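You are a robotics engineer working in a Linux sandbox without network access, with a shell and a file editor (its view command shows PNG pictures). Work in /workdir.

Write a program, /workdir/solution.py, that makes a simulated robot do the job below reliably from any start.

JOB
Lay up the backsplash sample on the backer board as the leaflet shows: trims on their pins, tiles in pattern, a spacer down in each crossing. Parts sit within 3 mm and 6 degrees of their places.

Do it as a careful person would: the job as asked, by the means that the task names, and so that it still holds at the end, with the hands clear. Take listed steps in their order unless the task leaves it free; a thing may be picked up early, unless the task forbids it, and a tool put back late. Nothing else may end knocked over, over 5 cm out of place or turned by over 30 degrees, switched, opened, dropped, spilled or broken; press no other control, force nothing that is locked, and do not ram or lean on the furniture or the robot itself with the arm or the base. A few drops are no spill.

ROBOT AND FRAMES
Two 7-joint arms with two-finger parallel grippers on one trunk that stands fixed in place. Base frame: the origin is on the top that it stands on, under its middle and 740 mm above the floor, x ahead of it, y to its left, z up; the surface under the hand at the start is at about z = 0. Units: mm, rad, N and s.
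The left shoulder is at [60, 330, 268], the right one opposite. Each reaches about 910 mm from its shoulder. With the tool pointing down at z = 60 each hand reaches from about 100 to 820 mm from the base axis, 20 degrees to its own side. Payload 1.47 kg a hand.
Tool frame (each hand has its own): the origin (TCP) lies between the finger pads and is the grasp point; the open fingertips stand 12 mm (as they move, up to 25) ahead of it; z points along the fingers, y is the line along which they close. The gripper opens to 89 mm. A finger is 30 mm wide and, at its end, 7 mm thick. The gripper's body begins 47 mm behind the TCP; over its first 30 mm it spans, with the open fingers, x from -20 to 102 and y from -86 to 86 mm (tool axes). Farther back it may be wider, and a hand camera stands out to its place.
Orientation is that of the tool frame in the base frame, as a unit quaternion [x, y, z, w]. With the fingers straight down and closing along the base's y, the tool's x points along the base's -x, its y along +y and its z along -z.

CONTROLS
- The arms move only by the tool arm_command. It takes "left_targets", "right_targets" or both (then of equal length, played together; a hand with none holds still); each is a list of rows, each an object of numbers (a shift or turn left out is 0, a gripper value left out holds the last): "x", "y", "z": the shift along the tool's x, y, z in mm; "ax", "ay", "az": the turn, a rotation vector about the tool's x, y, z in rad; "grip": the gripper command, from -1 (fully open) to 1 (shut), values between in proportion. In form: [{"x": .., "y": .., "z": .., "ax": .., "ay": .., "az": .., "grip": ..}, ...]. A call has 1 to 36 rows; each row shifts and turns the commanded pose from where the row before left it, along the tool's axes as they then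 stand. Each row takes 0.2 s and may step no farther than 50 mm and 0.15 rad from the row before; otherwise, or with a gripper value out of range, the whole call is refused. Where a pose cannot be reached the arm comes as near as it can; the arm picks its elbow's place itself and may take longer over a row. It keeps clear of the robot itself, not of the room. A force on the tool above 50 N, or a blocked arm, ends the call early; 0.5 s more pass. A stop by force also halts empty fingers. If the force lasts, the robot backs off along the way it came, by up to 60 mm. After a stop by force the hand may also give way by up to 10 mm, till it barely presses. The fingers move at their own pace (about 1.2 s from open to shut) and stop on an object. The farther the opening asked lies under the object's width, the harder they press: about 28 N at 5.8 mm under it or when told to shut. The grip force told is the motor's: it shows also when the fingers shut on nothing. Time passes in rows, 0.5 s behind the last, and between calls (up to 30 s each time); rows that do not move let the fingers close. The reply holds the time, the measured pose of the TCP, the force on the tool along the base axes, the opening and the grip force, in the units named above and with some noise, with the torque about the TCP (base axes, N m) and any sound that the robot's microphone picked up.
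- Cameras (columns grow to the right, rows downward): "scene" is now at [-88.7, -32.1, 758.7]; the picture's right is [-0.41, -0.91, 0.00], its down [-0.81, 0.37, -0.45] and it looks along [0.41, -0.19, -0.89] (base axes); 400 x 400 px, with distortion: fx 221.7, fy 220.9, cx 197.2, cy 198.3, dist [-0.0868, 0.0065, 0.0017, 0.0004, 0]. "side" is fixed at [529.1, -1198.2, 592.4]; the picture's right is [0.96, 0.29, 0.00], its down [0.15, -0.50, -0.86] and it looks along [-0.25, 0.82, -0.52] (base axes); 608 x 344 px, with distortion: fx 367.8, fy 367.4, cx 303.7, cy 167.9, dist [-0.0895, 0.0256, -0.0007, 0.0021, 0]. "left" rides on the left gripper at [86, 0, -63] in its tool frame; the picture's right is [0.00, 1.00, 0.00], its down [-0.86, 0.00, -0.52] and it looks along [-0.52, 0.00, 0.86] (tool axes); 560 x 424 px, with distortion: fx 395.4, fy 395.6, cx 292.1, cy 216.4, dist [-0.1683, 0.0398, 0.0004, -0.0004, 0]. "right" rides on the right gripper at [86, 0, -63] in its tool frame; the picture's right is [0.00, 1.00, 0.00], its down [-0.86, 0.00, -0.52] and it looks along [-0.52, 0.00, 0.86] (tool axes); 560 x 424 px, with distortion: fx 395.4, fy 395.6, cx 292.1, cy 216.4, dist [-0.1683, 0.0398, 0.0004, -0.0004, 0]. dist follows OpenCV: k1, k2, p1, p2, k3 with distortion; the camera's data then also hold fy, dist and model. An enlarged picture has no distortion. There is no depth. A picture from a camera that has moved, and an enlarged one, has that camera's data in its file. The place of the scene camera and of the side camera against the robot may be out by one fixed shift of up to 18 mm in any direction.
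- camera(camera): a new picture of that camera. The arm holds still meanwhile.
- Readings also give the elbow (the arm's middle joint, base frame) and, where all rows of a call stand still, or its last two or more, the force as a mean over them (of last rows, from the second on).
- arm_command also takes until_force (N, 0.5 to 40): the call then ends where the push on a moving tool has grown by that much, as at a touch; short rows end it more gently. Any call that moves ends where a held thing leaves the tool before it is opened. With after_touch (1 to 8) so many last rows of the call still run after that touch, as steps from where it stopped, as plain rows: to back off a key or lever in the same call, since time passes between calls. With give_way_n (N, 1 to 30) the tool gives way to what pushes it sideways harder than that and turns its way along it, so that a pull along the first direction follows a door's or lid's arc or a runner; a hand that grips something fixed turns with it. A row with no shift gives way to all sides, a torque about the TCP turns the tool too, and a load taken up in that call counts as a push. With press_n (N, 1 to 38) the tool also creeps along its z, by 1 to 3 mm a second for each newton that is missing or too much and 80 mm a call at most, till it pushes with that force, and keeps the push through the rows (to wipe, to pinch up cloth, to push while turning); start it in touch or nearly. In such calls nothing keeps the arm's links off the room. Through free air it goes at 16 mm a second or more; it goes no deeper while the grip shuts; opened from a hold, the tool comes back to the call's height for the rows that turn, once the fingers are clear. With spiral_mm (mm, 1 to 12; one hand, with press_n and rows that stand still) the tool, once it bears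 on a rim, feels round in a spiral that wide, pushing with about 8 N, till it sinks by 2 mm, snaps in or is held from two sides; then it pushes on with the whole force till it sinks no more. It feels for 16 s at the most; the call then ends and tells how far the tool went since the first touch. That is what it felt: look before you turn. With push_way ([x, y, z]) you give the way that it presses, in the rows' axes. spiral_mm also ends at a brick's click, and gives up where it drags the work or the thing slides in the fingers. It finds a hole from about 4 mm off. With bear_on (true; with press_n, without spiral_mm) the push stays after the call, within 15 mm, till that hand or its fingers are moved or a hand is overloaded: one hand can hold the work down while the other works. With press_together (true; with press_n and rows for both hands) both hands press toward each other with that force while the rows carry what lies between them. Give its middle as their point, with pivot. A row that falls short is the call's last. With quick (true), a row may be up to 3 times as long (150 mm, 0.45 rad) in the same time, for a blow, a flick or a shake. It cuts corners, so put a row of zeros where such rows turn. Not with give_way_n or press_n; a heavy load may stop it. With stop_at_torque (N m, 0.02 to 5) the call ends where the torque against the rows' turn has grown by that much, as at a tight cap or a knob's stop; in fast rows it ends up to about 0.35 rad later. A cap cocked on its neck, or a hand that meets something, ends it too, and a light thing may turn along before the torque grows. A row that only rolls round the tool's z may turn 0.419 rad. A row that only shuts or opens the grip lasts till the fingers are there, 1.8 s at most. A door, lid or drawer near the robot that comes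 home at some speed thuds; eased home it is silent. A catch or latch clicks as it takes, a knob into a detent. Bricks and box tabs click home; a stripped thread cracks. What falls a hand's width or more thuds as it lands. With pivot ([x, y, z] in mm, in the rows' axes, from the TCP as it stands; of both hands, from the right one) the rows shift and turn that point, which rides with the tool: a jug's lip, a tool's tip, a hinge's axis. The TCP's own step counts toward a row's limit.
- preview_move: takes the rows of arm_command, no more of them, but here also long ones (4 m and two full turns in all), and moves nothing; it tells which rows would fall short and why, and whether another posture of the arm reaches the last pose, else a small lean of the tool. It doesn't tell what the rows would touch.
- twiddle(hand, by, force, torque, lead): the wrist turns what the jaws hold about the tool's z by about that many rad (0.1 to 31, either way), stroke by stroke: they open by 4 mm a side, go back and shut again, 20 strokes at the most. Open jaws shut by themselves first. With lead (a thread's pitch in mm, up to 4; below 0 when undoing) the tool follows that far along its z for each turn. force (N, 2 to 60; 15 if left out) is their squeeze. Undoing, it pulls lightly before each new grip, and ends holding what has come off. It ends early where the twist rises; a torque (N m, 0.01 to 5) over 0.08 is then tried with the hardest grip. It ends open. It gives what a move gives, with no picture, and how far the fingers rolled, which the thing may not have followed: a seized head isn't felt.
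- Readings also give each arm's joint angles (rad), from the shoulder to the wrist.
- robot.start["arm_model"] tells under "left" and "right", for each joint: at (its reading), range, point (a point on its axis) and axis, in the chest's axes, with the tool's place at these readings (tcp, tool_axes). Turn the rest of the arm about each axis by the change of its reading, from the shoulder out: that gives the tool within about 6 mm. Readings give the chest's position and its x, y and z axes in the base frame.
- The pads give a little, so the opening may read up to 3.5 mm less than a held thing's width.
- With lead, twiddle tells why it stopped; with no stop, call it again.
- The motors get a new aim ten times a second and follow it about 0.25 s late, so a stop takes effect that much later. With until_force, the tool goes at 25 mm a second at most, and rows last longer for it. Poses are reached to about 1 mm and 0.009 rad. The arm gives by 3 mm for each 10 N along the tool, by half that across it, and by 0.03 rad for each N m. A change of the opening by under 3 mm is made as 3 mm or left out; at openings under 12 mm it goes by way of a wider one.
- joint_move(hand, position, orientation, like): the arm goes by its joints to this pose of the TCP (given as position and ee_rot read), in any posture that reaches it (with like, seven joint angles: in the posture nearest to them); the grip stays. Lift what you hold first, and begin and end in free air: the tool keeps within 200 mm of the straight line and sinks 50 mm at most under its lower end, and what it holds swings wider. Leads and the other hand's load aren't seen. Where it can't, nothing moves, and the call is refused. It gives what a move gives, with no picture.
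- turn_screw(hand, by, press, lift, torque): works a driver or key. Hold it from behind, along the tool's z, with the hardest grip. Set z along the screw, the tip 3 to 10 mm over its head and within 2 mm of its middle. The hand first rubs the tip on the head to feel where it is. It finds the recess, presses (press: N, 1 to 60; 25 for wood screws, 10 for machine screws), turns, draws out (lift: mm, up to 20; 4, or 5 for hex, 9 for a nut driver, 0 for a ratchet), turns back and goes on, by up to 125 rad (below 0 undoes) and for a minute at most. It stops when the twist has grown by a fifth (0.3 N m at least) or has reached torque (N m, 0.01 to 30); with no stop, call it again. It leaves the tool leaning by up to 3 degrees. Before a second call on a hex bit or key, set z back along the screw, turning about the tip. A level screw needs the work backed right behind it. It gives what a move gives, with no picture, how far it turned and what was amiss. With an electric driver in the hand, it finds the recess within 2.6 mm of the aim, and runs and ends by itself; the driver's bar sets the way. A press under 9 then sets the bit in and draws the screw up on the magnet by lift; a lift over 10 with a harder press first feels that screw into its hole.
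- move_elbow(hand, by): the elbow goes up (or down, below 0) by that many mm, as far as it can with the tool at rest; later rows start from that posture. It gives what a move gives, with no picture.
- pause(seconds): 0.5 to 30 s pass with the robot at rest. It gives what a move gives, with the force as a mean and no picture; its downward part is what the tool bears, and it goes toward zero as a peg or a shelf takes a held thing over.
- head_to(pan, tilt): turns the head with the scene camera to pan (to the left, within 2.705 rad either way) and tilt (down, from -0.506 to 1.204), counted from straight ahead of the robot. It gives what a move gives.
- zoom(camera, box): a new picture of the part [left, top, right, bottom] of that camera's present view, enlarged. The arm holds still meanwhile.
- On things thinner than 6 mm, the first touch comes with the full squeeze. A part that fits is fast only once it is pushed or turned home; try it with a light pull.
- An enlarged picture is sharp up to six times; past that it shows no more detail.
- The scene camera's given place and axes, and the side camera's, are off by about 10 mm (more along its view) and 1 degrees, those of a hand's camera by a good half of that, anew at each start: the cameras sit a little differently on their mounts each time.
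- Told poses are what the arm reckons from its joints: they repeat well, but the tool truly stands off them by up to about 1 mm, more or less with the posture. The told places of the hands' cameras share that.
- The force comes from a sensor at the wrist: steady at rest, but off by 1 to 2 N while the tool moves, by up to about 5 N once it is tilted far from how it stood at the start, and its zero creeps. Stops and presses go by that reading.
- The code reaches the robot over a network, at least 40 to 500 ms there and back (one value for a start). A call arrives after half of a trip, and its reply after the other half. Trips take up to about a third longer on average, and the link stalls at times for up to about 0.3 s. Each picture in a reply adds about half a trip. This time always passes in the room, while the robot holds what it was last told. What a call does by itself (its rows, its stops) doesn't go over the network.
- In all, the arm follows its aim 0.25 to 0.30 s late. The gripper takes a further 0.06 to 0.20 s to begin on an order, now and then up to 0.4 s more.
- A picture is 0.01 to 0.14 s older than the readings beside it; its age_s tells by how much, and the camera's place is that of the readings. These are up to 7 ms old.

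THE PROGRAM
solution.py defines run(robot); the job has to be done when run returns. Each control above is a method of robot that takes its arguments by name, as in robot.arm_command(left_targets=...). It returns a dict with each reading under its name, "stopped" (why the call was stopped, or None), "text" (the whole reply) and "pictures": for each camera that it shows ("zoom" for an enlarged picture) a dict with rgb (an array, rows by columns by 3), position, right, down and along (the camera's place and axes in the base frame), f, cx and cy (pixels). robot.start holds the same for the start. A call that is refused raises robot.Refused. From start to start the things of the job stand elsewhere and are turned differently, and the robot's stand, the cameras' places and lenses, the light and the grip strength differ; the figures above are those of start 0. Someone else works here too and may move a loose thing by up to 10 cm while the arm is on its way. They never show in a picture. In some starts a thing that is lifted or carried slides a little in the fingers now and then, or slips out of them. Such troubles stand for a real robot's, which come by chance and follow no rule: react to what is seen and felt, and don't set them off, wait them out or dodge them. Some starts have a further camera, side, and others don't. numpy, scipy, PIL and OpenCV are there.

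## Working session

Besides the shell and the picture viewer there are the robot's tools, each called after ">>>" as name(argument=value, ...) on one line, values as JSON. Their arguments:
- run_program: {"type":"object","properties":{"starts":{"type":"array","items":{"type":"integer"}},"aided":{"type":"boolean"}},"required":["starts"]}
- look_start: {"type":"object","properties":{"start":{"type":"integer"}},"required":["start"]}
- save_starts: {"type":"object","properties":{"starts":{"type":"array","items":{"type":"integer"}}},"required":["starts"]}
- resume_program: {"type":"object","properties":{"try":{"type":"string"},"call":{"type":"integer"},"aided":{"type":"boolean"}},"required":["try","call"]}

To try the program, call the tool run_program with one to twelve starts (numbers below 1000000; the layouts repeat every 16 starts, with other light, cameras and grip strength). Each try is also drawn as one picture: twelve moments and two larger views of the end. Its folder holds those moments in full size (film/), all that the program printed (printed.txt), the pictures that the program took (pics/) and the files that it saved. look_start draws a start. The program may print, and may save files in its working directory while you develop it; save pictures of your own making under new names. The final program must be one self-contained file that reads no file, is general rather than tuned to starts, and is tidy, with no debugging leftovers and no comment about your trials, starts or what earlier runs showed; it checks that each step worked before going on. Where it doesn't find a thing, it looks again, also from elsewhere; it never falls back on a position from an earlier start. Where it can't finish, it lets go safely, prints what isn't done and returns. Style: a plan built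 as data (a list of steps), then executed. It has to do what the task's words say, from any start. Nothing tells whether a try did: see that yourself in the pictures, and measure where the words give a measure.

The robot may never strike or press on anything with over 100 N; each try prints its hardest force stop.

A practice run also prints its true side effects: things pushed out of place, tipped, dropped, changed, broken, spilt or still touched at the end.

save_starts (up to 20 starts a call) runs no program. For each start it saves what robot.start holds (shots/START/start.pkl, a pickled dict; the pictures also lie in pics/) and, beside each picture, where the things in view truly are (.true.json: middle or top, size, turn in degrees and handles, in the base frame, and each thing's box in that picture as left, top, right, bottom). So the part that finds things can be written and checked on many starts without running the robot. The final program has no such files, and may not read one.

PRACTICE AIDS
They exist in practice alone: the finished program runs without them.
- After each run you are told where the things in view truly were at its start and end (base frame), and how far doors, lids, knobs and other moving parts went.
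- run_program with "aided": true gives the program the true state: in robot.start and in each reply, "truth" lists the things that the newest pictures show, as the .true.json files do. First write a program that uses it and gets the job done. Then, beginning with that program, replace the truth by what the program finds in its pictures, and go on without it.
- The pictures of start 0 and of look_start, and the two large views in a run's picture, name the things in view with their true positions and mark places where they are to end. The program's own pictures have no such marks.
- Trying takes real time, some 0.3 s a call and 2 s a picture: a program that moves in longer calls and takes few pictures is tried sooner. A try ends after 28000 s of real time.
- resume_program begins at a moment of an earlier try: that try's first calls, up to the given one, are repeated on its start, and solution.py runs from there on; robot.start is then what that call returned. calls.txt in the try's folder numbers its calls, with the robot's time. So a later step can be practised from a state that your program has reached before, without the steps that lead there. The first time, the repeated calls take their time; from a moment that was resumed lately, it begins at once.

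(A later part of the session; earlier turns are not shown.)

```bash
cd /workdir; cat src/p4_arm.py src/p5_mover.py
```

```text
# ---------------------------------------------------------------------------------------- arms

WIDEST = 88.9
FINGER_THICKNESS = 7.7
UPRIGHT_WRIST = 0.0
FLIPPED_WRISTS = (2.8, -2.8)        # angles of the fifth joint with which the hand gets close to its base
HEAD_POST = (box(56, 38, 0, 125).at(pose(-30)), box(62, 35, 0, 860).at(pose(-70)))


def fingertip(opening):
    """How far the fingertips stand ahead of the TCP."""
    return np.interp(opening, (0, 15, 33, 50, 67, 89), (24.6, 25.6, 25.3, 23.5, 20, 13))


def finger_shapes(opening):
    """The two fingers in the tool's frame, a little larger than they are."""
    tip = fingertip(opening)
    layers = ((12, 10, tip + 1.5), (17, 17, tip - 14), (17, 32, -47))
    return [Solid(np.vstack([lattice((-x, x), side * (opening / 2 + np.array([-1.2, y])), (z,))
                             for x, y, z in layers])) for side in (-1, 1)]


def hand_balls(opening):
    """Balls (x, y, z, radius) in the tool's frame that fill the gripper and its camera."""
    tip, y = fingertip(opening), opening / 2
    finger = [(x, y + 4, tip - 4, 4) for x in (-9, -3, 3, 9)]
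    finger += [(x, y + 7, tip - 24, 9) for x in (-7, 7)]
    finger += [(0, y + 13, tip - 48, 19), (0, y + 18, -62, 24), (0, 22, -105, 38)]
    body = [(86, 0, -68, 23), (55, 0, -90, 28), (0, 0, -150, 42), (0, 0, -195, 42), (0, 0, -247, 48)]
    return np.array([(x, side * y, z, r) for x, y, z, r in finger for side in (-1, 1)] + body)


class Arm:
    """One arm: its kinematics, its latest readings and its moves."""

    def __init__(self, robot, side):
        self.robot, self.side = robot, side
        model = robot.start["arm_model"][side]
        chest = frame_of(robot.start["chest position"], robot.start["chest axes"])
        self.zero, self.limits = np.array(model["at"]), np.array(model["range"])
        self.pivots = apply(chest, model["point"])
        self.axes = unit(np.array(model["axis"]) @ chest[:3, :3].T)
        self.tool_at_zero = chest @ frame_of(model["tcp"], model["tool_axes"])
        self.screws = np.zeros((7, 4, 4))
        self.screws[:, :3, :3] = np.cross(np.eye(3), self.axes[:, None])
        self.screws[:, :3, 3] = np.cross(self.pivots, self.axes)
        self.base = self.pivots[0, :2]
        self.sense = np.sign(self.axes[0, 2])
        self.column = np.array([(*self.base, z, 52) for z in range(30, 280, 40)])
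        self.column_shape = drum((70, -1), (66, 40), (62, 330)).at(pose(*self.base))
        self.mount = np.eye(4)                          # the camera's true place from its told one
        self.grey = np.log([118, 110, 98])              # the board as this camera shows it
        self.board = None                               # the board as this arm reckons it
        self.read(robot.start)
        self.aim = self.tool                            # the commanded pose, which rows go on from
        self.rest = self.angles                         # its posture while the other arm works

    # Kinematics.

    def links(self, angles):
        turn = (np.asarray(angles) - self.zero)[..., None, None]
        frames = np.eye(4) + np.sin(turn) * self.screws + (1 - np.cos(turn)) * (self.screws @ self.screws)
        for k in range(1, 7):
            frames[..., k, :, :] = frames[..., k - 1, :, :] @ frames[..., k, :, :]
        return frames

    def joint_places(self, frames):
        return np.einsum("...kij,kj->...ki", frames[..., :3, :3], self.pivots) + frames[..., :3, 3]

    def tool_at(self, angles):
        return self.links(angles)[..., 6, :, :] @ self.tool_at_zero

    def solve(self, goal, angles, still=()):
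        """The nearest joint angles that reach the goal without moving the joints named in still."""
        angles = np.array(angles, float)
        for _ in range(30):
            frames = self.links(angles)
            tool = frames[6] @ self.tool_at_zero
            error = np.concatenate([(goal - tool)[:3, 3] / 300,
                                    cv2.Rodrigues(goal[:3, :3] @ tool[:3, :3].T)[0].ravel()])
            if norm(error) < 1e-3:
                return angles
            axes = np.einsum("kij,kj->ki", frames[:, :3, :3], self.axes)
            slope = np.hstack([np.cross(axes, tool[:3, 3] - self.joint_places(frames)) / 300, axes])
            slope[list(still)] = 0
            move = slope @ np.linalg.solve(slope.T @ slope + 1e-4 * np.eye(6), error)
            angles += move * min(1, 0.4 / np.abs(move).max())
        return None

    def allows(self, angles):
        return angles is not None and (np.abs(angles - self.limits.mean(axis=1))
                                       < np.ptp(self.limits, axis=1) / 2 - 0.025).all()

    def polar(self, frame):
        x, y = frame[:2, 3] - self.base
        return np.hypot(x, y), np.arctan2(y, x)

    def polar_pose(self, radius, bearing, z, yaw):
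        x, y = self.base + radius * np.array([np.cos(bearing), np.sin(bearing)])
        return pose(x, y, z, yaw) @ FINGERS_DOWN

    def posture(self, goal, wrist):
        """Joint angles for the goal with the elbow up and the fifth joint at the given angle."""
        bearing = self.polar(goal)[1]
        roll = wrap(self.sense * (bearing - heading(goal)) + wrist)
        bend = 1.2 if wrist == UPRIGHT_WRIST else -0.5
        angles = self.solve(goal, (self.sense * bearing, 0, 0, 2.0, wrist, bend, roll), still=(4,))
        if angles is not None:
            angles[6] = wrap(angles[6])
        return angles if self.allows(angles) else None

    def track(self, path, angles):
        """The postures that the arm goes through along a path, or None if it cannot."""
        postures = []
        for goal in path:
            free = self.solve(goal, angles)
            angles = free if self.allows(free) else self.solve(goal, angles, still=(4,))
            if not self.allows(angles):
                return None
            postures.append(angles)
        return np.array(postures)

    def paths(self, start, end, angles):
        """Ways for the tool between two poses, swinging round the arm's base where they are long."""
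        (r0, b0), (r1, b1) = self.polar(start), self.polar(end)
        roll = wrap(angles[6] + self.sense * (b1 - b0 - heading(end) + heading(start))) - angles[6]
        turn = b1 - b0 - self.sense * roll
        if apart(start, end) < 190 and abs(turn) < 0.8:
            yield between(start, end, 30, 0.14)
            return
        for middle in ((r0 + r1) / 2, r0, r1, 200, 450, 620):
            length = np.hypot(abs(r0 - middle) + abs(r1 - middle), max(r0, r1, middle) * (b1 - b0))
            shares = np.linspace(0, 1, int(max(length / 26, abs(turn) / 0.135)) + 2)[1:-1]
            radii = r0 * (1 - shares) ** 3 + 3 * middle * shares * (1 - shares) + r1 * shares ** 3
            yield [self.polar_pose(radius, b0 + (b1 - b0) * (3 - 2 * share) * share ** 2,
                                   start[2, 3] + (end - start)[2, 3] * share, heading(start) + turn * share)
                   for radius, share in zip(radii, shares)] + [end]

    def link_balls(self, postures):
        """Balls (x, y, z, radius) along the upper arm and the forearm."""
        frames = self.links(postures)
        places = self.joint_places(frames)
        shoulder, elbow, wrist = places[..., 1, :], places[..., 3, :], places[..., 5, :]
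        way = frames[..., 4, :3, :3] @ self.axes[4]
        knee = wrist - way * ((wrist - elbow) * way).sum(axis=-1, keepdims=True)
        housing = 38 * frames[..., 1, :3, :3] @ self.axes[1]
        centres = [shoulder + (elbow - shoulder) * share for share in (0.5, 0.75, 1)]
        centres += [shoulder + (elbow - shoulder) * share + side * housing for share in (0, 0.25) for side in (-1, 1)]
        centres += [knee + (wrist - knee) * share for share in np.linspace(0, 1, 7)]
        radii = np.broadcast_to(np.repeat([70, 58], 7)[:, None], (*shoulder.shape[:-1], 14, 1))
        return np.concatenate([np.stack(centres, axis=-2), radii], axis=-1)

    # Readings and moves.

    def read(self, reply):
        turn = Rotation.from_quat(reply[f"{self.side}_ee_rot"]).as_matrix()
        self.tool = frame_of(reply[f"{self.side}_position"], turn.T)
        self.angles = np.array(reply[f"{self.side}_joint angles"])
        self.opening = reply[f"{self.side}_width"]
        self.stopped = reply["stopped"]

    def rows(self, path):
        steps = [untwist(inverse(a) @ b) for a, b in zip([self.aim, *path], path)]
        return [dict(zip(("x", "y", "z", "ax", "ay", "az"), map(float, step))) for step in steps]

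    def follow(self, stops, step=42.0, opening=None, **options):
        """Move the tool straight from stop to stop.  Tells whether it got to the last one."""
        path = [self.aim]
        for stop in stops:
            path += between(path[-1], stop, step, 0.145)
        for first in range(1, len(path), 36):
            part = path[first:first + 36]
            rows = self.rows(part)
            if opening is not None:
                rows[0]["grip"] = self.grip_value(opening)
            self.read(self.robot.arm_command(**{f"{self.side}_targets": rows}, **options))
            off = untwist(inverse(part[-1]) @ self.tool)
            if self.stopped or norm(off[:3]) > 3 or norm(off[3:]) > 0.03:
                self.take_up_aim([self.aim, *part])
                return False
            self.aim = part[-1]
        return True

    def take_up_aim(self, path):
        """After a stop, the commanded pose lies on the path as far as the tool got."""
        dense = [goal for a, b in zip(path, path[1:]) for goal in between(a, b, 0.5, 0.005)]
        gaps = [norm(untwist(inverse(goal) @ self.tool) * (1, 1, 1, 100, 100, 100)) for goal in dense]
        self.aim = dense[np.argmin(gaps)] if min(gaps) < 2.5 else self.tool

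    def go(self, *stops, **options):
        if not self.follow(stops, **options):
            raise Setback(f"the {self.side} hand did not get where it was sent")

    def go_exactly(self, goal):
        """Go to the goal, and make up for it if the tool comes to rest beside it."""
        self.go(goal)
        off = self.tool[:2, 3] - goal[:2, 3]
        if norm(off) > 0.6:
            self.aim = pose(*off * 0.7) @ self.aim
            self.go(goal)

    def feel_down(self, by, force):
        """Lower the tool gently till it meets something.  Tells how far short of by it stopped."""
        goal = raised(self.aim, -by)
        path = between(self.aim, raised(goal, 3), 3.5, 1) if by > 4 else []
        self.follow([*path, raised(goal, 1.5), goal], step=3.6, until_force=force)
        return self.tool[2, 3] - goal[2, 3]

    @staticmethod
    def grip_value(opening):
        return float(np.clip(1 - 2 * opening / WIDEST, -1, 1))

    def set_opening(self, opening):
        self.read(self.robot.arm_command(**{f"{self.side}_targets": [{"grip": self.grip_value(opening)}]}))

    def reaches(self, path):
        """Ask the robot whether it can take the tool along a path."""
        picks = np.unique(np.linspace(0, len(path) - 1, 36).round().astype(int))
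        reply = self.robot.preview_move(**{f"{self.side}_targets": self.rows([path[k] for k in picks])})
        return "fall short" not in reply["text"]

    def swing(self, angles, goal):
        """Go by the joints to the goal, in the given posture.  Tells whether that worked."""
        turn = Rotation.from_matrix(goal[:3, :3]).as_quat()
        try:
            self.read(self.robot.joint_move(hand=self.side, position=goal[:3, 3].tolist(),
                                            orientation=turn.tolist(), like=np.asarray(angles).tolist()))
        except self.robot.Refused:
            return False
        arrived = not self.stopped and norm((self.tool - goal)[:3, 3]) < 3
        self.aim = goal if arrived else self.tool
        return arrived and np.abs(self.angles - angles).max() < 0.5

    def picture(self):
        return Picture(self.robot.camera(camera=self.side)["pictures"][self.side], self)


# ------------------------------------------------------------------------------ motion planning

TALLEST = 290.0             # nothing on the bench stands higher
SAFE_HEIGHT = 350.0         # of the TCP
LOOK_HEIGHT = 100.0
CARRY_HEIGHT = 45.0         # of a carried part's underside
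RELEASE = 4.0               # the fingers open by this much to let a part go
LOOK, GRASP, LIFT, CARRY, HOVER, SEAT = range(6)        # the stops of a route that moves a part


def carried_along(frames, balls):
    """Where balls that ride with a frame are for each of its poses."""
    centres = np.einsum("...ij,bj->...bi", frames[..., :3, :3], balls[:, :3]) + frames[..., None, :3, 3]
    return np.concatenate([centres, np.broadcast_to(balls[:, 3:], (*centres.shape[:-1], 1))], axis=-1)


def gap(moving, fixed):
    """The least gap between two sets of balls, for each pose of the moving set."""
    return (norm(moving[:, :, None, :3] - fixed[:, :3]) - moving[..., 3:] - fixed[:, 3]).min(axis=(1, 2))


@dataclass
class Route:
    """One of the ways to do a manoeuvre: tool poses to pass, and what the hand does on them."""
    stops: list
    opening: float
    cost: float = 0.0
    arm: Arm = None             # None leaves the choice free
    part: Part = None           # the part that the fingers may touch
    hold: np.ndarray = None     # the tool in the part's frame, if the part is carried
    turn: float = 0.0           # which of the part's like turns it is set down in
    legs: list = field(default_factory=list)

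    def balls(self, stop):
        """The hand and its load on the way to a stop."""
        if self.hold is None or stop <= LIFT:
            return hand_balls(self.opening)
        if stop == SEAT:
            return hand_balls(self.part.kind.width + RELEASE)
        half = self.part.kind.body.half
        spans = [np.linspace(-h + 7, h - 7, int(h / 8) + 1) for h in half[:2]]
        centres = apply(inverse(self.hold), lattice(*spans, (10,)))
        return np.vstack([hand_balls(self.part.kind.width), np.c_[centres, np.full(len(centres), 10)]])


class Mover:
    """Moves one arm at a time clear of the bench's things, with the other one parked."""

    def __init__(self, robot):
        self.arms = [Arm(robot, side) for side in ("left", "right")]
        self.active = None
        self.tall = list(HEAD_POST)
        self.worktop = None         # the area known to hold nothing but the board and the parts

    def low_things(self, but=None):
        return []

    def add_to_worktop(self, points):
        known = [] if self.worktop is None else self.worktop.points[self.worktop.vertices]
        self.worktop = ConvexHull([*known, *points[:, :2]])

    def off_worktop(self, points):
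        """How far the points lie outside the worktop; below zero inside it."""
        if self.worktop is None:
            return np.full(points.shape[:-1], np.inf)
        return (points[..., :2] @ self.worktop.equations[:, :2].T + self.worktop.equations[:, 2]).max(axis=-1)

    def other(self, arm):
        return self.arms[1 - self.arms.index(arm)]

    def hand_slack(self, hand, spare):
        """The room that the hand's balls have left at each pose: to tall things, and to low ones."""
        centres, radii = hand[..., :3], hand[..., 3]
        tall = [(solid.distance(centres) - radii).min(axis=1) - 6 for solid in self.tall]
        tall += [gap(hand, arm.column) for arm in self.arms]
        low = [centres[..., 2] - np.clip(2.2 * (self.off_worktop(centres) - 60), 0.5, TALLEST)]
        if (centres[..., 2] - radii).min() < 50:
            low += [solid.distance(centres) for solid in self.low_things(spare)]
        return np.min(tall, axis=0), (np.min(low, axis=0) - radii).min(axis=1)

    def slack(self, arm, postures, balls, spare=None):
        """The room that the whole arm has left in each posture, with the other arm at its rest."""
        hand, links = carried_along(arm.tool_at(postures), balls), arm.link_balls(postures)
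        tall, low = self.hand_slack(hand, spare)
        room = [solid.distance(links[..., :3]) - 10 for solid in self.tall] + [links[..., 2] - 110]
        other = self.other(arm)
        resting = np.vstack([other.link_balls(other.rest),
                             carried_along(other.tool_at(other.rest), hand_balls(WIDEST))])
        return np.min([tall, (np.min(room, axis=0) - links[..., 3]).min(axis=1),
                       gap(links, resting) - 20, gap(hand, resting) - 20], axis=0), low

    def swings_clear(self, arm, start, end, margin):
        """Whether a move by the joints is free, with the margin away from its ends."""
        postures = np.linspace(start, end, int(np.abs(end - start).max() / 0.05) + 2)
        tall, low = self.slack(arm, postures, hand_balls(arm.opening))
        places = arm.tool_at(postures)[:, :3, 3]
        from_ends = np.minimum(norm(places - places[0]), norm(places - places[-1]))
        needed = margin * np.minimum(from_ends / 100, 1) + min(tall[0], low[0], 0) - 0.1
        sunk = min(places[0, 2], places[-1, 2]) - places[:, 2].min()
        return (np.minimum(tall, low) >= needed).all() and sunk < 45

    @staticmethod
    def postures_above(arm, posture):
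        tool = arm.tool_at(posture)
        radius, bearing = arm.polar(tool)
        radii = np.unique([radius, *np.clip([radius - 100, radius + 130], 300, 530)])
        ways = [arm.solve(arm.polar_pose(r, bearing, z, heading(tool)), posture, still=(4,))
                for z in (SAFE_HEIGHT + 20, 300, 210, 130) if z > tool[2, 3] for r in radii]
        ways += [arm.posture(arm.polar_pose(r, bearing, SAFE_HEIGHT + 25, yaw), UPRIGHT_WRIST)
                 for r, yaw in ((np.clip(radius, 300, 530), heading(tool)), (330, bearing))]
        return [way for way in ways if arm.allows(way)]

    def chain(self, arm, end):
        """The shortest list of postures by which the arm can swing to the end, or None."""
        for margin in (25, 6):
            chains, unreached = [[arm.angles]], None
            for chain in chains:
                if self.swings_clear(arm, chain[-1], end, margin):
                    return [*chain, end]
                if unreached is None:
                    unreached = self.postures_above(arm, arm.angles) + self.postures_above(arm, end)
                free = [self.swings_clear(arm, chain[-1], way, margin) for way in unreached]
                chains += [[*chain, way] for way in itertools.compress(unreached, free)]
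                unreached = [way for way, reached in zip(unreached, free) if not reached]
        return None

    def travel(self, arm, angles, goal):
        """Take the empty hand to the goal by the joints.  Tells whether that worked."""
        chain = self.chain(arm, angles)
        if chain is None:
            return False
        postures = []
        for start, end in zip(chain, chain[1:]):
            postures += list(np.linspace(start, end, int(abs(end[0] - start[0]) / 1.3) + 2)[1:])
        return all(arm.swing(posture, arm.tool_at(posture)) for posture in postures[:-1]) and arm.swing(angles, goal)

    def withdraw(self, arm, height=LOOK_HEIGHT):
        if arm.aim[2, 3] < height - 5:
            arm.follow([at_height(arm.aim, height)])

    def park(self, arm):
        self.withdraw(arm)
        for bearing in np.sign(arm.base[1]) * np.radians((95, 75, 115)):
            goal = arm.polar_pose(400, bearing, SAFE_HEIGHT + 50, bearing)
            if self.travel(arm, arm.posture(goal, UPRIGHT_WRIST), goal):
                arm.rest = arm.angles
                return True
        return False

    def trace(self, arm, angles, route, from_here):
        """Go through a route in thought.  Gives its legs as lists of poses, or None."""
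        legs = []
        for stop, (start, end) in enumerate(zip([arm.aim, *route.stops], route.stops)):
            if stop == 0 and not from_here:
                paths = [[end]]
            else:
                paths = arm.paths(start, end, angles)
            for path in paths:
                postures = arm.track(path, angles)
                if postures is not None and np.min(self.slack(arm, postures, route.balls(stop), route.part)) >= 0:
                    break
            else:
                return None
            legs.append(path)
            angles = postures[-1]
        return legs

    def candidates(self, routes):
        """Routes with an arm and a wrist (None: as it stands), the most comfortable first."""
        ranked = []
        for route in routes:
            lean = tilt(route.stops[0]) > 0.3
            for arm in [route.arm] if route.arm else self.arms:
                radii, bearings = np.transpose([arm.polar(stop) for stop in route.stops])
                if radii.min() < 110 or radii.max() > (900 if lean else 728) or np.abs(bearings).max() > 2.9:
                    continue
                cost = route.cost + 2 * (arm is not self.active) + max(radii.max() - 640, 0) / 50
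                cramped = max(260 - radii.min(), 0) / 25
                first = route.stops[0]
                if (arm is self.active and apart(first, arm.aim) < 130 and abs((first - arm.aim)[2, 3]) < 130
                        and abs(wrap(heading(first) - heading(arm.aim))) < 0.8):
                    ranked.append((cost - 1.5 + min(cramped, 1), route, arm, None))
                if radii.min() > 195:
                    twisted = np.abs(wrap(bearings - [heading(stop) for stop in route.stops])).max()
                    ranked.append((cost + cramped + max(twisted - 2.4, 0), route, arm, UPRIGHT_WRIST))
                if radii.max() < 570 and first[2, 3] < 260:
                    ranked += [(cost + 4, route, arm, wrist) for wrist in FLIPPED_WRISTS]
        return [entry[1:] for entry in sorted(ranked, key=lambda entry: entry[0])]

    def ways(self, routes):
        """The routes that can be done, each with its arm and first posture, best first."""
        fitting = {}
        for route, arm, wrist in self.candidates(routes):
            if id(route) not in fitting:
                fitting[id(route)] = all(
                    np.min(self.hand_slack(carried_along(stop[None], route.balls(k)), route.part)) >= 0
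                    for k, stop in enumerate(route.stops))
            if not fitting[id(route)]:
                continue
            angles = arm.angles if wrist is None else arm.posture(route.stops[0], wrist)
            legs = angles is not None and self.trace(arm, angles, route, wrist is None)
            if legs:
                yield replace(route, arm=arm, legs=legs), None if wrist is None else angles

    def possible(self, routes):
        return next(self.ways(routes), None) is not None

    def enter(self, routes):
        """Bring a hand to the first stop of the best route.  Gives that route, or None."""
        for route, angles in itertools.islice(self.ways(routes), 8):
            arm = route.arm
            if self.active not in (None, arm) and not self.park(self.active):
                raise Setback("an arm cannot be parked")
            self.active = arm
            if angles is None:
                arrived = arm.follow(route.legs[0], opening=route.opening)
            else:
                self.withdraw(arm, min(LOOK_HEIGHT, route.stops[0][2, 3]))
                if abs(arm.opening - route.opening) > 4:
                    arm.set_opening(route.opening)
                arrived = self.travel(arm, angles, route.stops[0])
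            if arrived and abs(arm.opening - route.opening) > 4:
                arm.set_opening(route.opening)
            if arrived and (len(route.legs) == 1 or arm.reaches(sum(route.legs[1:], []))):
                return route
        return None
```

```bash
cd /workdir; cat src/p6_bench.py
```

```text
# ---------------------------------------------------------------------------- knowing the bench

SURVEY_HEIGHT = 315.0
LYING_FLAT = spread(8, 8, 0.5, 0.2, 0.2, 8)
PROPPED_UP = spread(8, 8, 3, 5, 4, 8)


class Bench(Mover):
    """Finds the board, the leaflet and the loose parts, and keeps track of them."""

    def __init__(self, robot):
        super().__init__(robot)
        self.board = None
        self.leaflet = None
        self.loose = []
        self.laid = {}              # step: its part's pose in the board's frame
        self.viewpoints = []
        self.cells = None           # points all over the bench round the board
        self.is_table = None        # at which of them the table's wood has been seen

    def low_things(self, but=None):
        solids = [part.solid for part in self.loose if part is not but]
        return solids + self.board_solids(self.board) if self.board is not None else solids

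    def board_solids(self, board):
        laid = [step.kind.body.at(board @ at) for step, at in self.laid.items()]
        return [SLAB.at(board), BATTEN.at(board), *laid]

    def on_board(self, part):
        return SLAB.at(self.board).distance(apply(at_height(level(part.at), 1), part.kind.footprint(-3))).min() == 0

    @staticmethod
    def ground(points, solids):
        """The height of the highest of the solids under each point."""
        heights = np.zeros(len(points))
        for solid in solids:
            top = solid.frame[2, 3] + solid.middle[2] + solid.half[2]
            heights = np.maximum(heights, top * (solid.distance(points * (1, 1, 0) + (0, 0, top - 1)) == 0))
        return heights

    def screens(self):
        """The tall things that stand in the way of a view."""
        solids = [*HEAD_POST, *(arm.column_shape for arm in self.arms)]
        return solids if self.leaflet is None else [*solids, LEAFLET_SHAPE.at(self.leaflet)]

    # Choosing views.

    def look_at(self, points, height, weights=None, arm=None, yaw=None):
        """Take a picture, from a place not used before, that shows as many of the points as can be."""
        weights = np.ones(len(points)) if weights is None else weights
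        points, weights = points[weights > 0], weights[weights > 0]
        yaws = np.arange(12) * PI / 6 if yaw is None else yaw + np.array([-0.6, -0.3, 0, 0.3, 0.6])
        lows, highs = points.min(axis=0) - 250, points.max(axis=0) + 250
        places = lattice(*(np.arange(lows[k], highs[k], height / 6 + 10) for k in (0, 1)), yaws)
        radii = [norm(places[:, :2] - each.base) for each in ([arm] if arm else self.arms)]
        places = places[np.any([(radius > 230) & (radius < 740 - height / 3.3) for radius in radii], axis=0)]
        places = places[places[:, 0] > -80]
        for used_by, used in self.viewpoints:
            if arm in (None, used_by) and abs(used[2, 3] - height) < 40:
                places = places[(norm(places[:, :2] - used[:2, 3]) > 70)
                                | (np.abs(wrap(places[:, 2] - heading(used))) > 0.7)]
        ahead = np.stack([np.cos(places[:, 2]), np.sin(places[:, 2])], axis=1)
        aside, eyes, drop = ahead[:, ::-1] * (-1, 1), places[:, :2] + 86 * ahead, height + 64
        back = ((eyes * ahead).sum(axis=1)[:, None] - ahead @ points[:, :2].T) / drop
        side = np.abs((eyes * aside).sum(axis=1)[:, None] - aside @ points[:, :2].T) / drop
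        worth = np.clip(np.minimum(np.minimum(back * 10, (1 - back) * 6), (0.58 + 0.3 * back - side) * 6), 0, 1)
        routes = []
        for k in np.argsort(worth @ weights)[::-1][:250]:
            hidden = np.any([solid.hides((*eyes[k], drop), points) for solid in self.screens()], axis=0)
            tool = pose(*places[k, :2], height, places[k, 2]) @ FINGERS_DOWN
            routes.append(Route([tool], WIDEST, -(worth[k] * ~hidden) @ weights, arm))
        best = min((route.cost for route in routes), default=0)
        route = self.enter([replace(route, cost=-12 * route.cost / best) for route in routes if route.cost < 0])
        if route is None:
            return None
        self.viewpoints.append((route.arm, route.stops[0]))
        return route.arm.picture()

    def sweep(self, points, height, weights=None, most=16):
        """Pictures from one place after another till all the points have been seen."""
        weights = np.ones(len(points)) if weights is None else weights.copy()
        for _ in range(most):
            picture = self.look_at(points, height, weights) if weights.max() > 0.05 else None
            if picture is None:
                return
            yield picture
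            shown = [picture.shows(points + shift, self.screens()) & (norm(points - picture.eye) < 1.5 * picture.eye[2])
                     for shift in lattice((-25, 25), (-25, 25), (0,))]
            weights *= np.where(np.all(shown, axis=0), 0, np.where(np.any(shown, axis=0), 0.3, 0.93))

    # The board.

    def spot_board(self, picture):
        """The board's rough pose in a picture and how sure that is."""
        view = TopView(picture, BOARD_TOP, 5, self.screens())
        grey = has_hue(view.tones, ((-0.14, 0.11), (-0.14, 0.13))) & view.valid
        seeds = cv2.blur((grey | ~view.valid).astype(np.float32), (31, 31)) > (0.0 if self.laid else 0.8)
        seeds &= cv2.blur(grey.astype(np.float32), (61, 61)) > 0.1
        found = view.scan(BOARD_PROBES, NOT_WOOD, seeds, np.arange(0, 2 * PI, 0.05), 0.45)
        return found[0] if found else (None, 0)

    def board_points(self, board):
        return apply(board, lattice(np.linspace(-215, 215, 11), np.linspace(-145, 145, 7), (BOARD_TOP,)))

    def find_board(self):
        front = lattice(np.arange(100, 701, 50), np.arange(-600, 601, 50), (0,))
        weights = np.exp(-(norm(front - (330, 0, 0)) / 500) ** 2)
        for picture in itertools.chain(self.sweep(front, SAFE_HEIGHT, weights), self.sweep(front, SAFE_HEIGHT)):
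            board, sureness = self.spot_board(picture)
            for _ in range(2):
                if board is not None and sureness < 0.8:
                    picture = self.look_at(self.board_points(board), SAFE_HEIGHT)
                    board, sureness = self.spot_board(picture) if picture else (None, 0)
            if sureness > 0.72:
                self.board = board
                return
        raise Setback("the board was not found")

    def fit_board(self, picture, guess, spreads, reach, covers=()):
        """Fit the board together with the parts that are laid on it."""
        bodies, sketch = self.board_solids(np.eye(4)), BOARD_SKETCH
        for body in bodies[2:]:
            sketch = sketch[body.distance(sketch[:, 0]) > 4.5]
        sketch = np.concatenate([sketch] + [placed_sketch(at, laid.kind.model.sketch)
                                            for laid, at in self.laid.items() if laid.kind is not SPACER])
        solids = [*self.screens(), *(solid.grown(3) for solid in (*covers, *(p.solid for p in self.loose)))]
        return picture.fit(Model(sketch, bodies), guess, spreads, reach, solids, pivot=picture.tool)

    def calibrate(self, arm, views):
        """Work out from pictures of the board how the hand's camera sits, and where the board is."""
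        def errors(change):
            board = self.board @ pose(change[6], change[7], 0, change[8])
            return np.concatenate([picture.errors(match, board, picture.told @ twist(own) @ twist(change[:6]))
                                   for (picture, match), own in zip(views, change[9:].reshape(-1, 6))])

        spreads = np.concatenate([spread(6, 6, 8, 0.6, 0.6, 0.6), (15, 15, 0.05),
                                  *[spread(0.5, 0.5, 0.5, 0.08, 0.08, 0.08)] * len(views)])
        change = settle(errors, spreads, 20)
        arm.mount, arm.board = twist(change[:6]), self.board @ pose(change[6], change[7], 0, change[8])

    def learn_camera(self, arm, views, height, yaws):
        """Add views of the board to an arm's calibration.  Gives their pictures."""
        pictures = []
        for yaw in yaws:
            picture = self.look_at(self.board_points(self.board), height, arm=arm, yaw=yaw)
            if picture is None:
                continue
            pictures.append(picture)
            guess = self.board if arm.board is None else arm.board
            loose = spread(8, 8, 6, 0.8, 0.8, 1.5) / (1 if len(views) < 2 else 2)
            fit = self.fit_board(picture, guess, loose, 16 if len(views) < 2 else 8)
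            if fit.hits < 40 or fit.support < 0.35:
                continue
            face = apply(fit.at, lattice(np.linspace(-170, 170, 25), np.linspace(-80, 100, 13), (BOARD_TOP,)))
            face = face[picture.shows(face, self.screens())]
            if not views and len(face):
                arm.grey = arm.grey + np.median(picture.tones(face), axis=0)
            views.append((picture, fit.match))
            self.calibrate(arm, views)
        return pictures

    def register(self, picture, covers=()):
        """The board's pose as this very picture shows it."""
        fit = self.fit_board(picture, picture.arm.board, spread(1.2, 1.2, 0.8, 0.25, 0.25, 0.4), 3.5, covers)
        if fit.support < 0.4 and fit.match.in_view > 25:
            raise Setback("the board is not where it was")
        return fit.at

    def refind_board(self):
        """Follow the board to where it has been moved."""
        before = self.board
        self.find_board()
        for height, reach in ((SAFE_HEIGHT, 16), (160, 6)):
            self.add_to_worktop(self.board_points(self.board))
            picture = self.look_at(self.board_points(self.board), height)
            fit = picture and self.fit_board(picture, self.board, spread(8, 8, 1, 0.2, 0.2, 3), reach)
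            if not fit or fit.support < 0.4:
                self.board = before
                raise Setback("the board was not found again")
            self.board = at_height(level(fit.at), 0)
        for arm in self.arms:
            arm.board = self.board @ inverse(before) @ arm.board

    # The leaflet.

    def find_leaflet(self, pictures):
        """Find the card's lower edge behind the board; from then on the hands may go low."""
        behind = apply(self.board, lattice(np.arange(-340, 341, 40), (170, 210, 250), (0,)))
        yaws = heading(self.board) + np.arange(-0.4, 0.41, 0.02)
        more = (self.look_at(behind, SAFE_HEIGHT, arm=pictures[0].arm) for _ in range(8))
        fits = []
        for picture in filter(None, itertools.chain(pictures, more)):
            view = TopView(picture, 3, 4, self.screens())
            local = apply(inverse(self.board), view.points)
            seeds = (np.abs(local[..., 0]) < 260) & (np.abs(local[..., 1] - 250) < 110)
            for guess, _ in view.scan(LEAFLET_PROBES, NOT_WOOD, seeds, yaws, 0.5)[:1]:
                fit = picture.fit(CARD_MODEL, guess, spread(10, 5, 0.3, 0.1, 0.1, 2), 14, self.screens())
                corners = picture.shows(apply(fit.at, lattice((-225, 225), (0,), (0,))), self.screens())
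                fits.append((fit.merit * (1 + corners.sum()), fit.at))
                behind = apply(fit.at, lattice(np.linspace(-260, 260, 9), (-30, 30), (0,)))
            if fits and fits[-1][0] > 125:
                break
        if not fits:
            raise Setback("the leaflet was not found")
        self.leaflet = max(fits, key=lambda entry: entry[0])[1]
        self.tall += [CARD.at(self.leaflet), CARD_FOOT.at(self.leaflet)]
        self.add_to_worktop(self.board_points(self.board))

    # The loose parts.

    def resting_poses(self, kind, guess):
        """How a part may lie at a guessed place: flat on the lowest ground there, or on what stands higher."""
        solids = self.board_solids(self.board) + [
            part.solid for part in self.loose if part.kind is not SPACER
            and (part.kind.width != kind.width or apart(part.at, guess) > 20)]
        spots = kind.footprint(-2)
        heights = self.ground(apply(level(guess), spots), solids)
        poses = [(at_height(level(guess), heights.min()), LYING_FLAT)]
        if np.ptp(heights) > 1:
            rise_x, rise_y, z = linprog((0, 0, 1), -(spots + (0, 0, 1)), -heights, bounds=(None, None)).x
            poses.append((at_height(level(guess), z) @ twist([0, 0, 0, *np.arctan([rise_y, -rise_x]), 0]), PROPPED_UP))
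        return poses

    def measure(self, picture, kind, guess, solids, known=False):
        """Fit a loose part near a guess.  Gives its pose, or None if it is not there."""
        turns = np.arange(0, PI / 2, PI / 10) if kind is SPACER and picture.eye[2] < 220 else (0,)
        sight = apply(guess, (0, 0, kind.height)) - picture.eye
        starts = self.resting_poses(kind, guess) + [(guess, PROPPED_UP)] * int(tilt(guess) > 0.02)
        found = []
        for start, spreads in starts:
            start = pose(*sight[:2] * (start - guess)[2, 3] / sight[2]) @ start
            fit = picture.best_fit(kind.model, [start @ pose(yaw=turn) for turn in turns], spreads, 7, solids)
            if fit.hits < 18 or fit.pinning < 3 or fit.support < (0.55 if start[2, 3] < 1 or known else 0.65):
                continue
            underside = apply(fit.at, kind.footprint(-3))
            if (self.ground(underside, self.board_solids(self.board)) > underside[:, 2] + 4).any():
                continue
            if known and kind is not WHITE or self.has_colour(picture, kind, fit.at, solids):
                found.append((fit.support + 0.15, level(at_height(fit.at, start[2, 3]))) if spreads is LYING_FLAT
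                             else (fit.support, fit.at))
        return max(found, key=lambda entry: entry[0])[1] if found else None

    @staticmethod
    def has_colour(picture, kind, at, solids):
        face = apply(at, kind.footprint(-4, kind.height - 14 * (kind is SPACER)))
        shown = picture.shows(face, solids)
        if shown.mean() < 0.4:
            return False
        tones = picture.tones(face[shown])
        if kind is WHITE:       # the board has its hue, but is darker
            return has_hue(tones, kind.hue).mean() > 0.6 and (at[2, 3] < 1 or tones.mean() > 0.2)
        return has_hue(tones, kind.hue).mean() > 0.25

    def guesses(self, picture):
        """Kinds and rough poses of what looks like parts: on the table, and of lacking kinds on the board."""
        for z, kinds in ((0, KINDS), (15, self.lacking() if self.laid else ())):
            view = kinds and TopView(picture, z + 10, 2.0, self.screens())
            for kind in kinds:
                for guess in view.guesses(kind):
                    place = guess[:3, 3]
                    from_board = SLAB.at(self.board).distance(place)
                    wanted = from_board < 40 if z else from_board > 0 and norm(self.cells - place).min() < 30
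                    if wanted and norm(place - picture.eye) < 1.7 * picture.eye[2]:
                        yield kind, at_height(guess, z + 10 - kind.height if kind is not SPACER else z)

    def is_laid(self, kind, at):
        return any(step.kind.width == kind.width and apart(at, self.board @ laid) < 18
                   for step, laid in self.laid.items())

    def note(self, picture, wanted=None):
        """Bring the list of loose parts up to date with a picture, which has to show the wanted part."""
        solids = [*self.screens(), *self.board_solids(self.board)]
        self.is_table |= picture.shows(self.cells, solids) & has_hue(picture.tones(self.cells), WOOD_HUE)
        found = []
        for kind, guess in itertools.chain([(wanted.kind, wanted.at)] if wanted else [], self.guesses(picture)):
            if self.is_laid(kind, guess) or any(apart(guess, part.at) < 10 for part in found):
                continue
            at = self.measure(picture, kind, guess, solids, wanted is not None and guess is wanted.at)
            if at is not None and not self.is_laid(kind, at) and all(apart(at, part.at) > 14 for part in found):
                found.append(Part(kind, at, norm(at[:3, 3] - picture.eye)))
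        kind = wanted and wanted.kind
        for part in list(self.loose):
            fresh = [each for each in found if apart(each.at, part.at) < 20 and each.kind.width == part.kind.width]
            if fresh:
                self.merge(part, fresh[0], part is wanted)
                found.remove(fresh[0])
            elif part is wanted or self.in_plain_view(picture, part, solids):
                self.loose.remove(part)
        for part in found:
            if not self.on_board(part) or part.kind in self.lacking():
                self.loose.append(part)
                self.add_to_worktop(apply(part.at, part.kind.footprint(0)))
        if wanted and (wanted not in self.loose or wanted.kind is not kind):
            raise Setback(f"the {kind.name} is not where it was")

    @staticmethod
    def merge(part, fresh, wanted):
        if fresh.kind is GREEN or fresh.seen_from < 220:        # a glint can make green look white from afar
            part.kind = fresh.kind
        if wanted or fresh.seen_from < 1.15 * part.seen_from or apart(fresh.at, part.at) > 5:
            turn = heading(part.at) - heading(fresh.at)
            part.at = fresh.at @ pose(yaw=turn - wrap(turn, part.kind.symmetry))
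            part.seen_from = fresh.seen_from

    @staticmethod
    def in_plain_view(picture, part, solids):
        points = apply(part.at, part.kind.footprint(3, part.kind.height))
        near = norm(part.at[:3, 3] - picture.eye) < max(1.1 * part.seen_from, 230)
        return near and picture.shows(points, solids).mean() > 0.9

    def open_steps(self):
        return [step for step in PLAN if step not in self.laid]

    def lacking(self):
        needed = [step.kind for step in self.open_steps()]
        have = [part.kind for part in self.loose]
        return [kind for kind in KINDS if have.count(kind) < needed.count(kind)]

    def search(self, kinds, near=None):
        """Look over the bench, first round a place if one is given, till no part of these kinds is lacking."""
        free = np.min([solid.distance(self.cells) for solid in (*self.screens(), SLAB.at(self.board))], axis=0) > 0
        weights = free * np.exp(-(norm(self.cells - self.board[:3, 3]) / 550) ** 2)
        sweeps = [self.sweep(self.cells, height, weights) for height in (SURVEY_HEIGHT, 0.7 * SURVEY_HEIGHT)]
        if near is not None:
            self.viewpoints = []
            around = lattice(np.arange(-120, 121, 30), np.arange(-120, 121, 30), (0,))
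            sweeps.insert(0, self.sweep(around[norm(around) < 125] + (*near[:2], 0), 200, most=3))
        pictures = itertools.chain(*sweeps)
        while set(self.lacking()) & set(kinds):
            picture = next(pictures, None)
            if picture is None:
                return
            self.note(picture)

    def survey(self):
        for arm in self.arms:
            arm.follow([at_height(arm.aim, SAFE_HEIGHT)])
        for arm in sorted(self.arms, key=lambda each: -abs(each.polar(each.tool)[1])):
            self.park(arm)
        self.find_board()
        self.cells = apply(self.board, lattice(np.arange(-600, 601, 40), np.arange(-440, 441, 40), (0,)))
        self.is_table = np.zeros(len(self.cells), bool)
        pictures = []
        for arm in sorted(self.arms, key=lambda each: each.polar(self.board)[0]):
            views, outward = [], arm.polar(self.board)[1]
            pictures += self.learn_camera(arm, views, SAFE_HEIGHT, outward + np.array([-1.6, 1.6]))
            if self.leaflet is None:
                self.board = self.board if arm.board is None else arm.board
                self.find_leaflet(list(pictures))
            pictures += self.learn_camera(arm, views, 160, outward + np.array([2.4, 0.8, -0.8, -2.4]))
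            if arm.board is None:
                raise Setback(f"the {arm.side} camera could not be calibrated")
        for picture in pictures:
            self.note(picture)
        self.search(KINDS)
```

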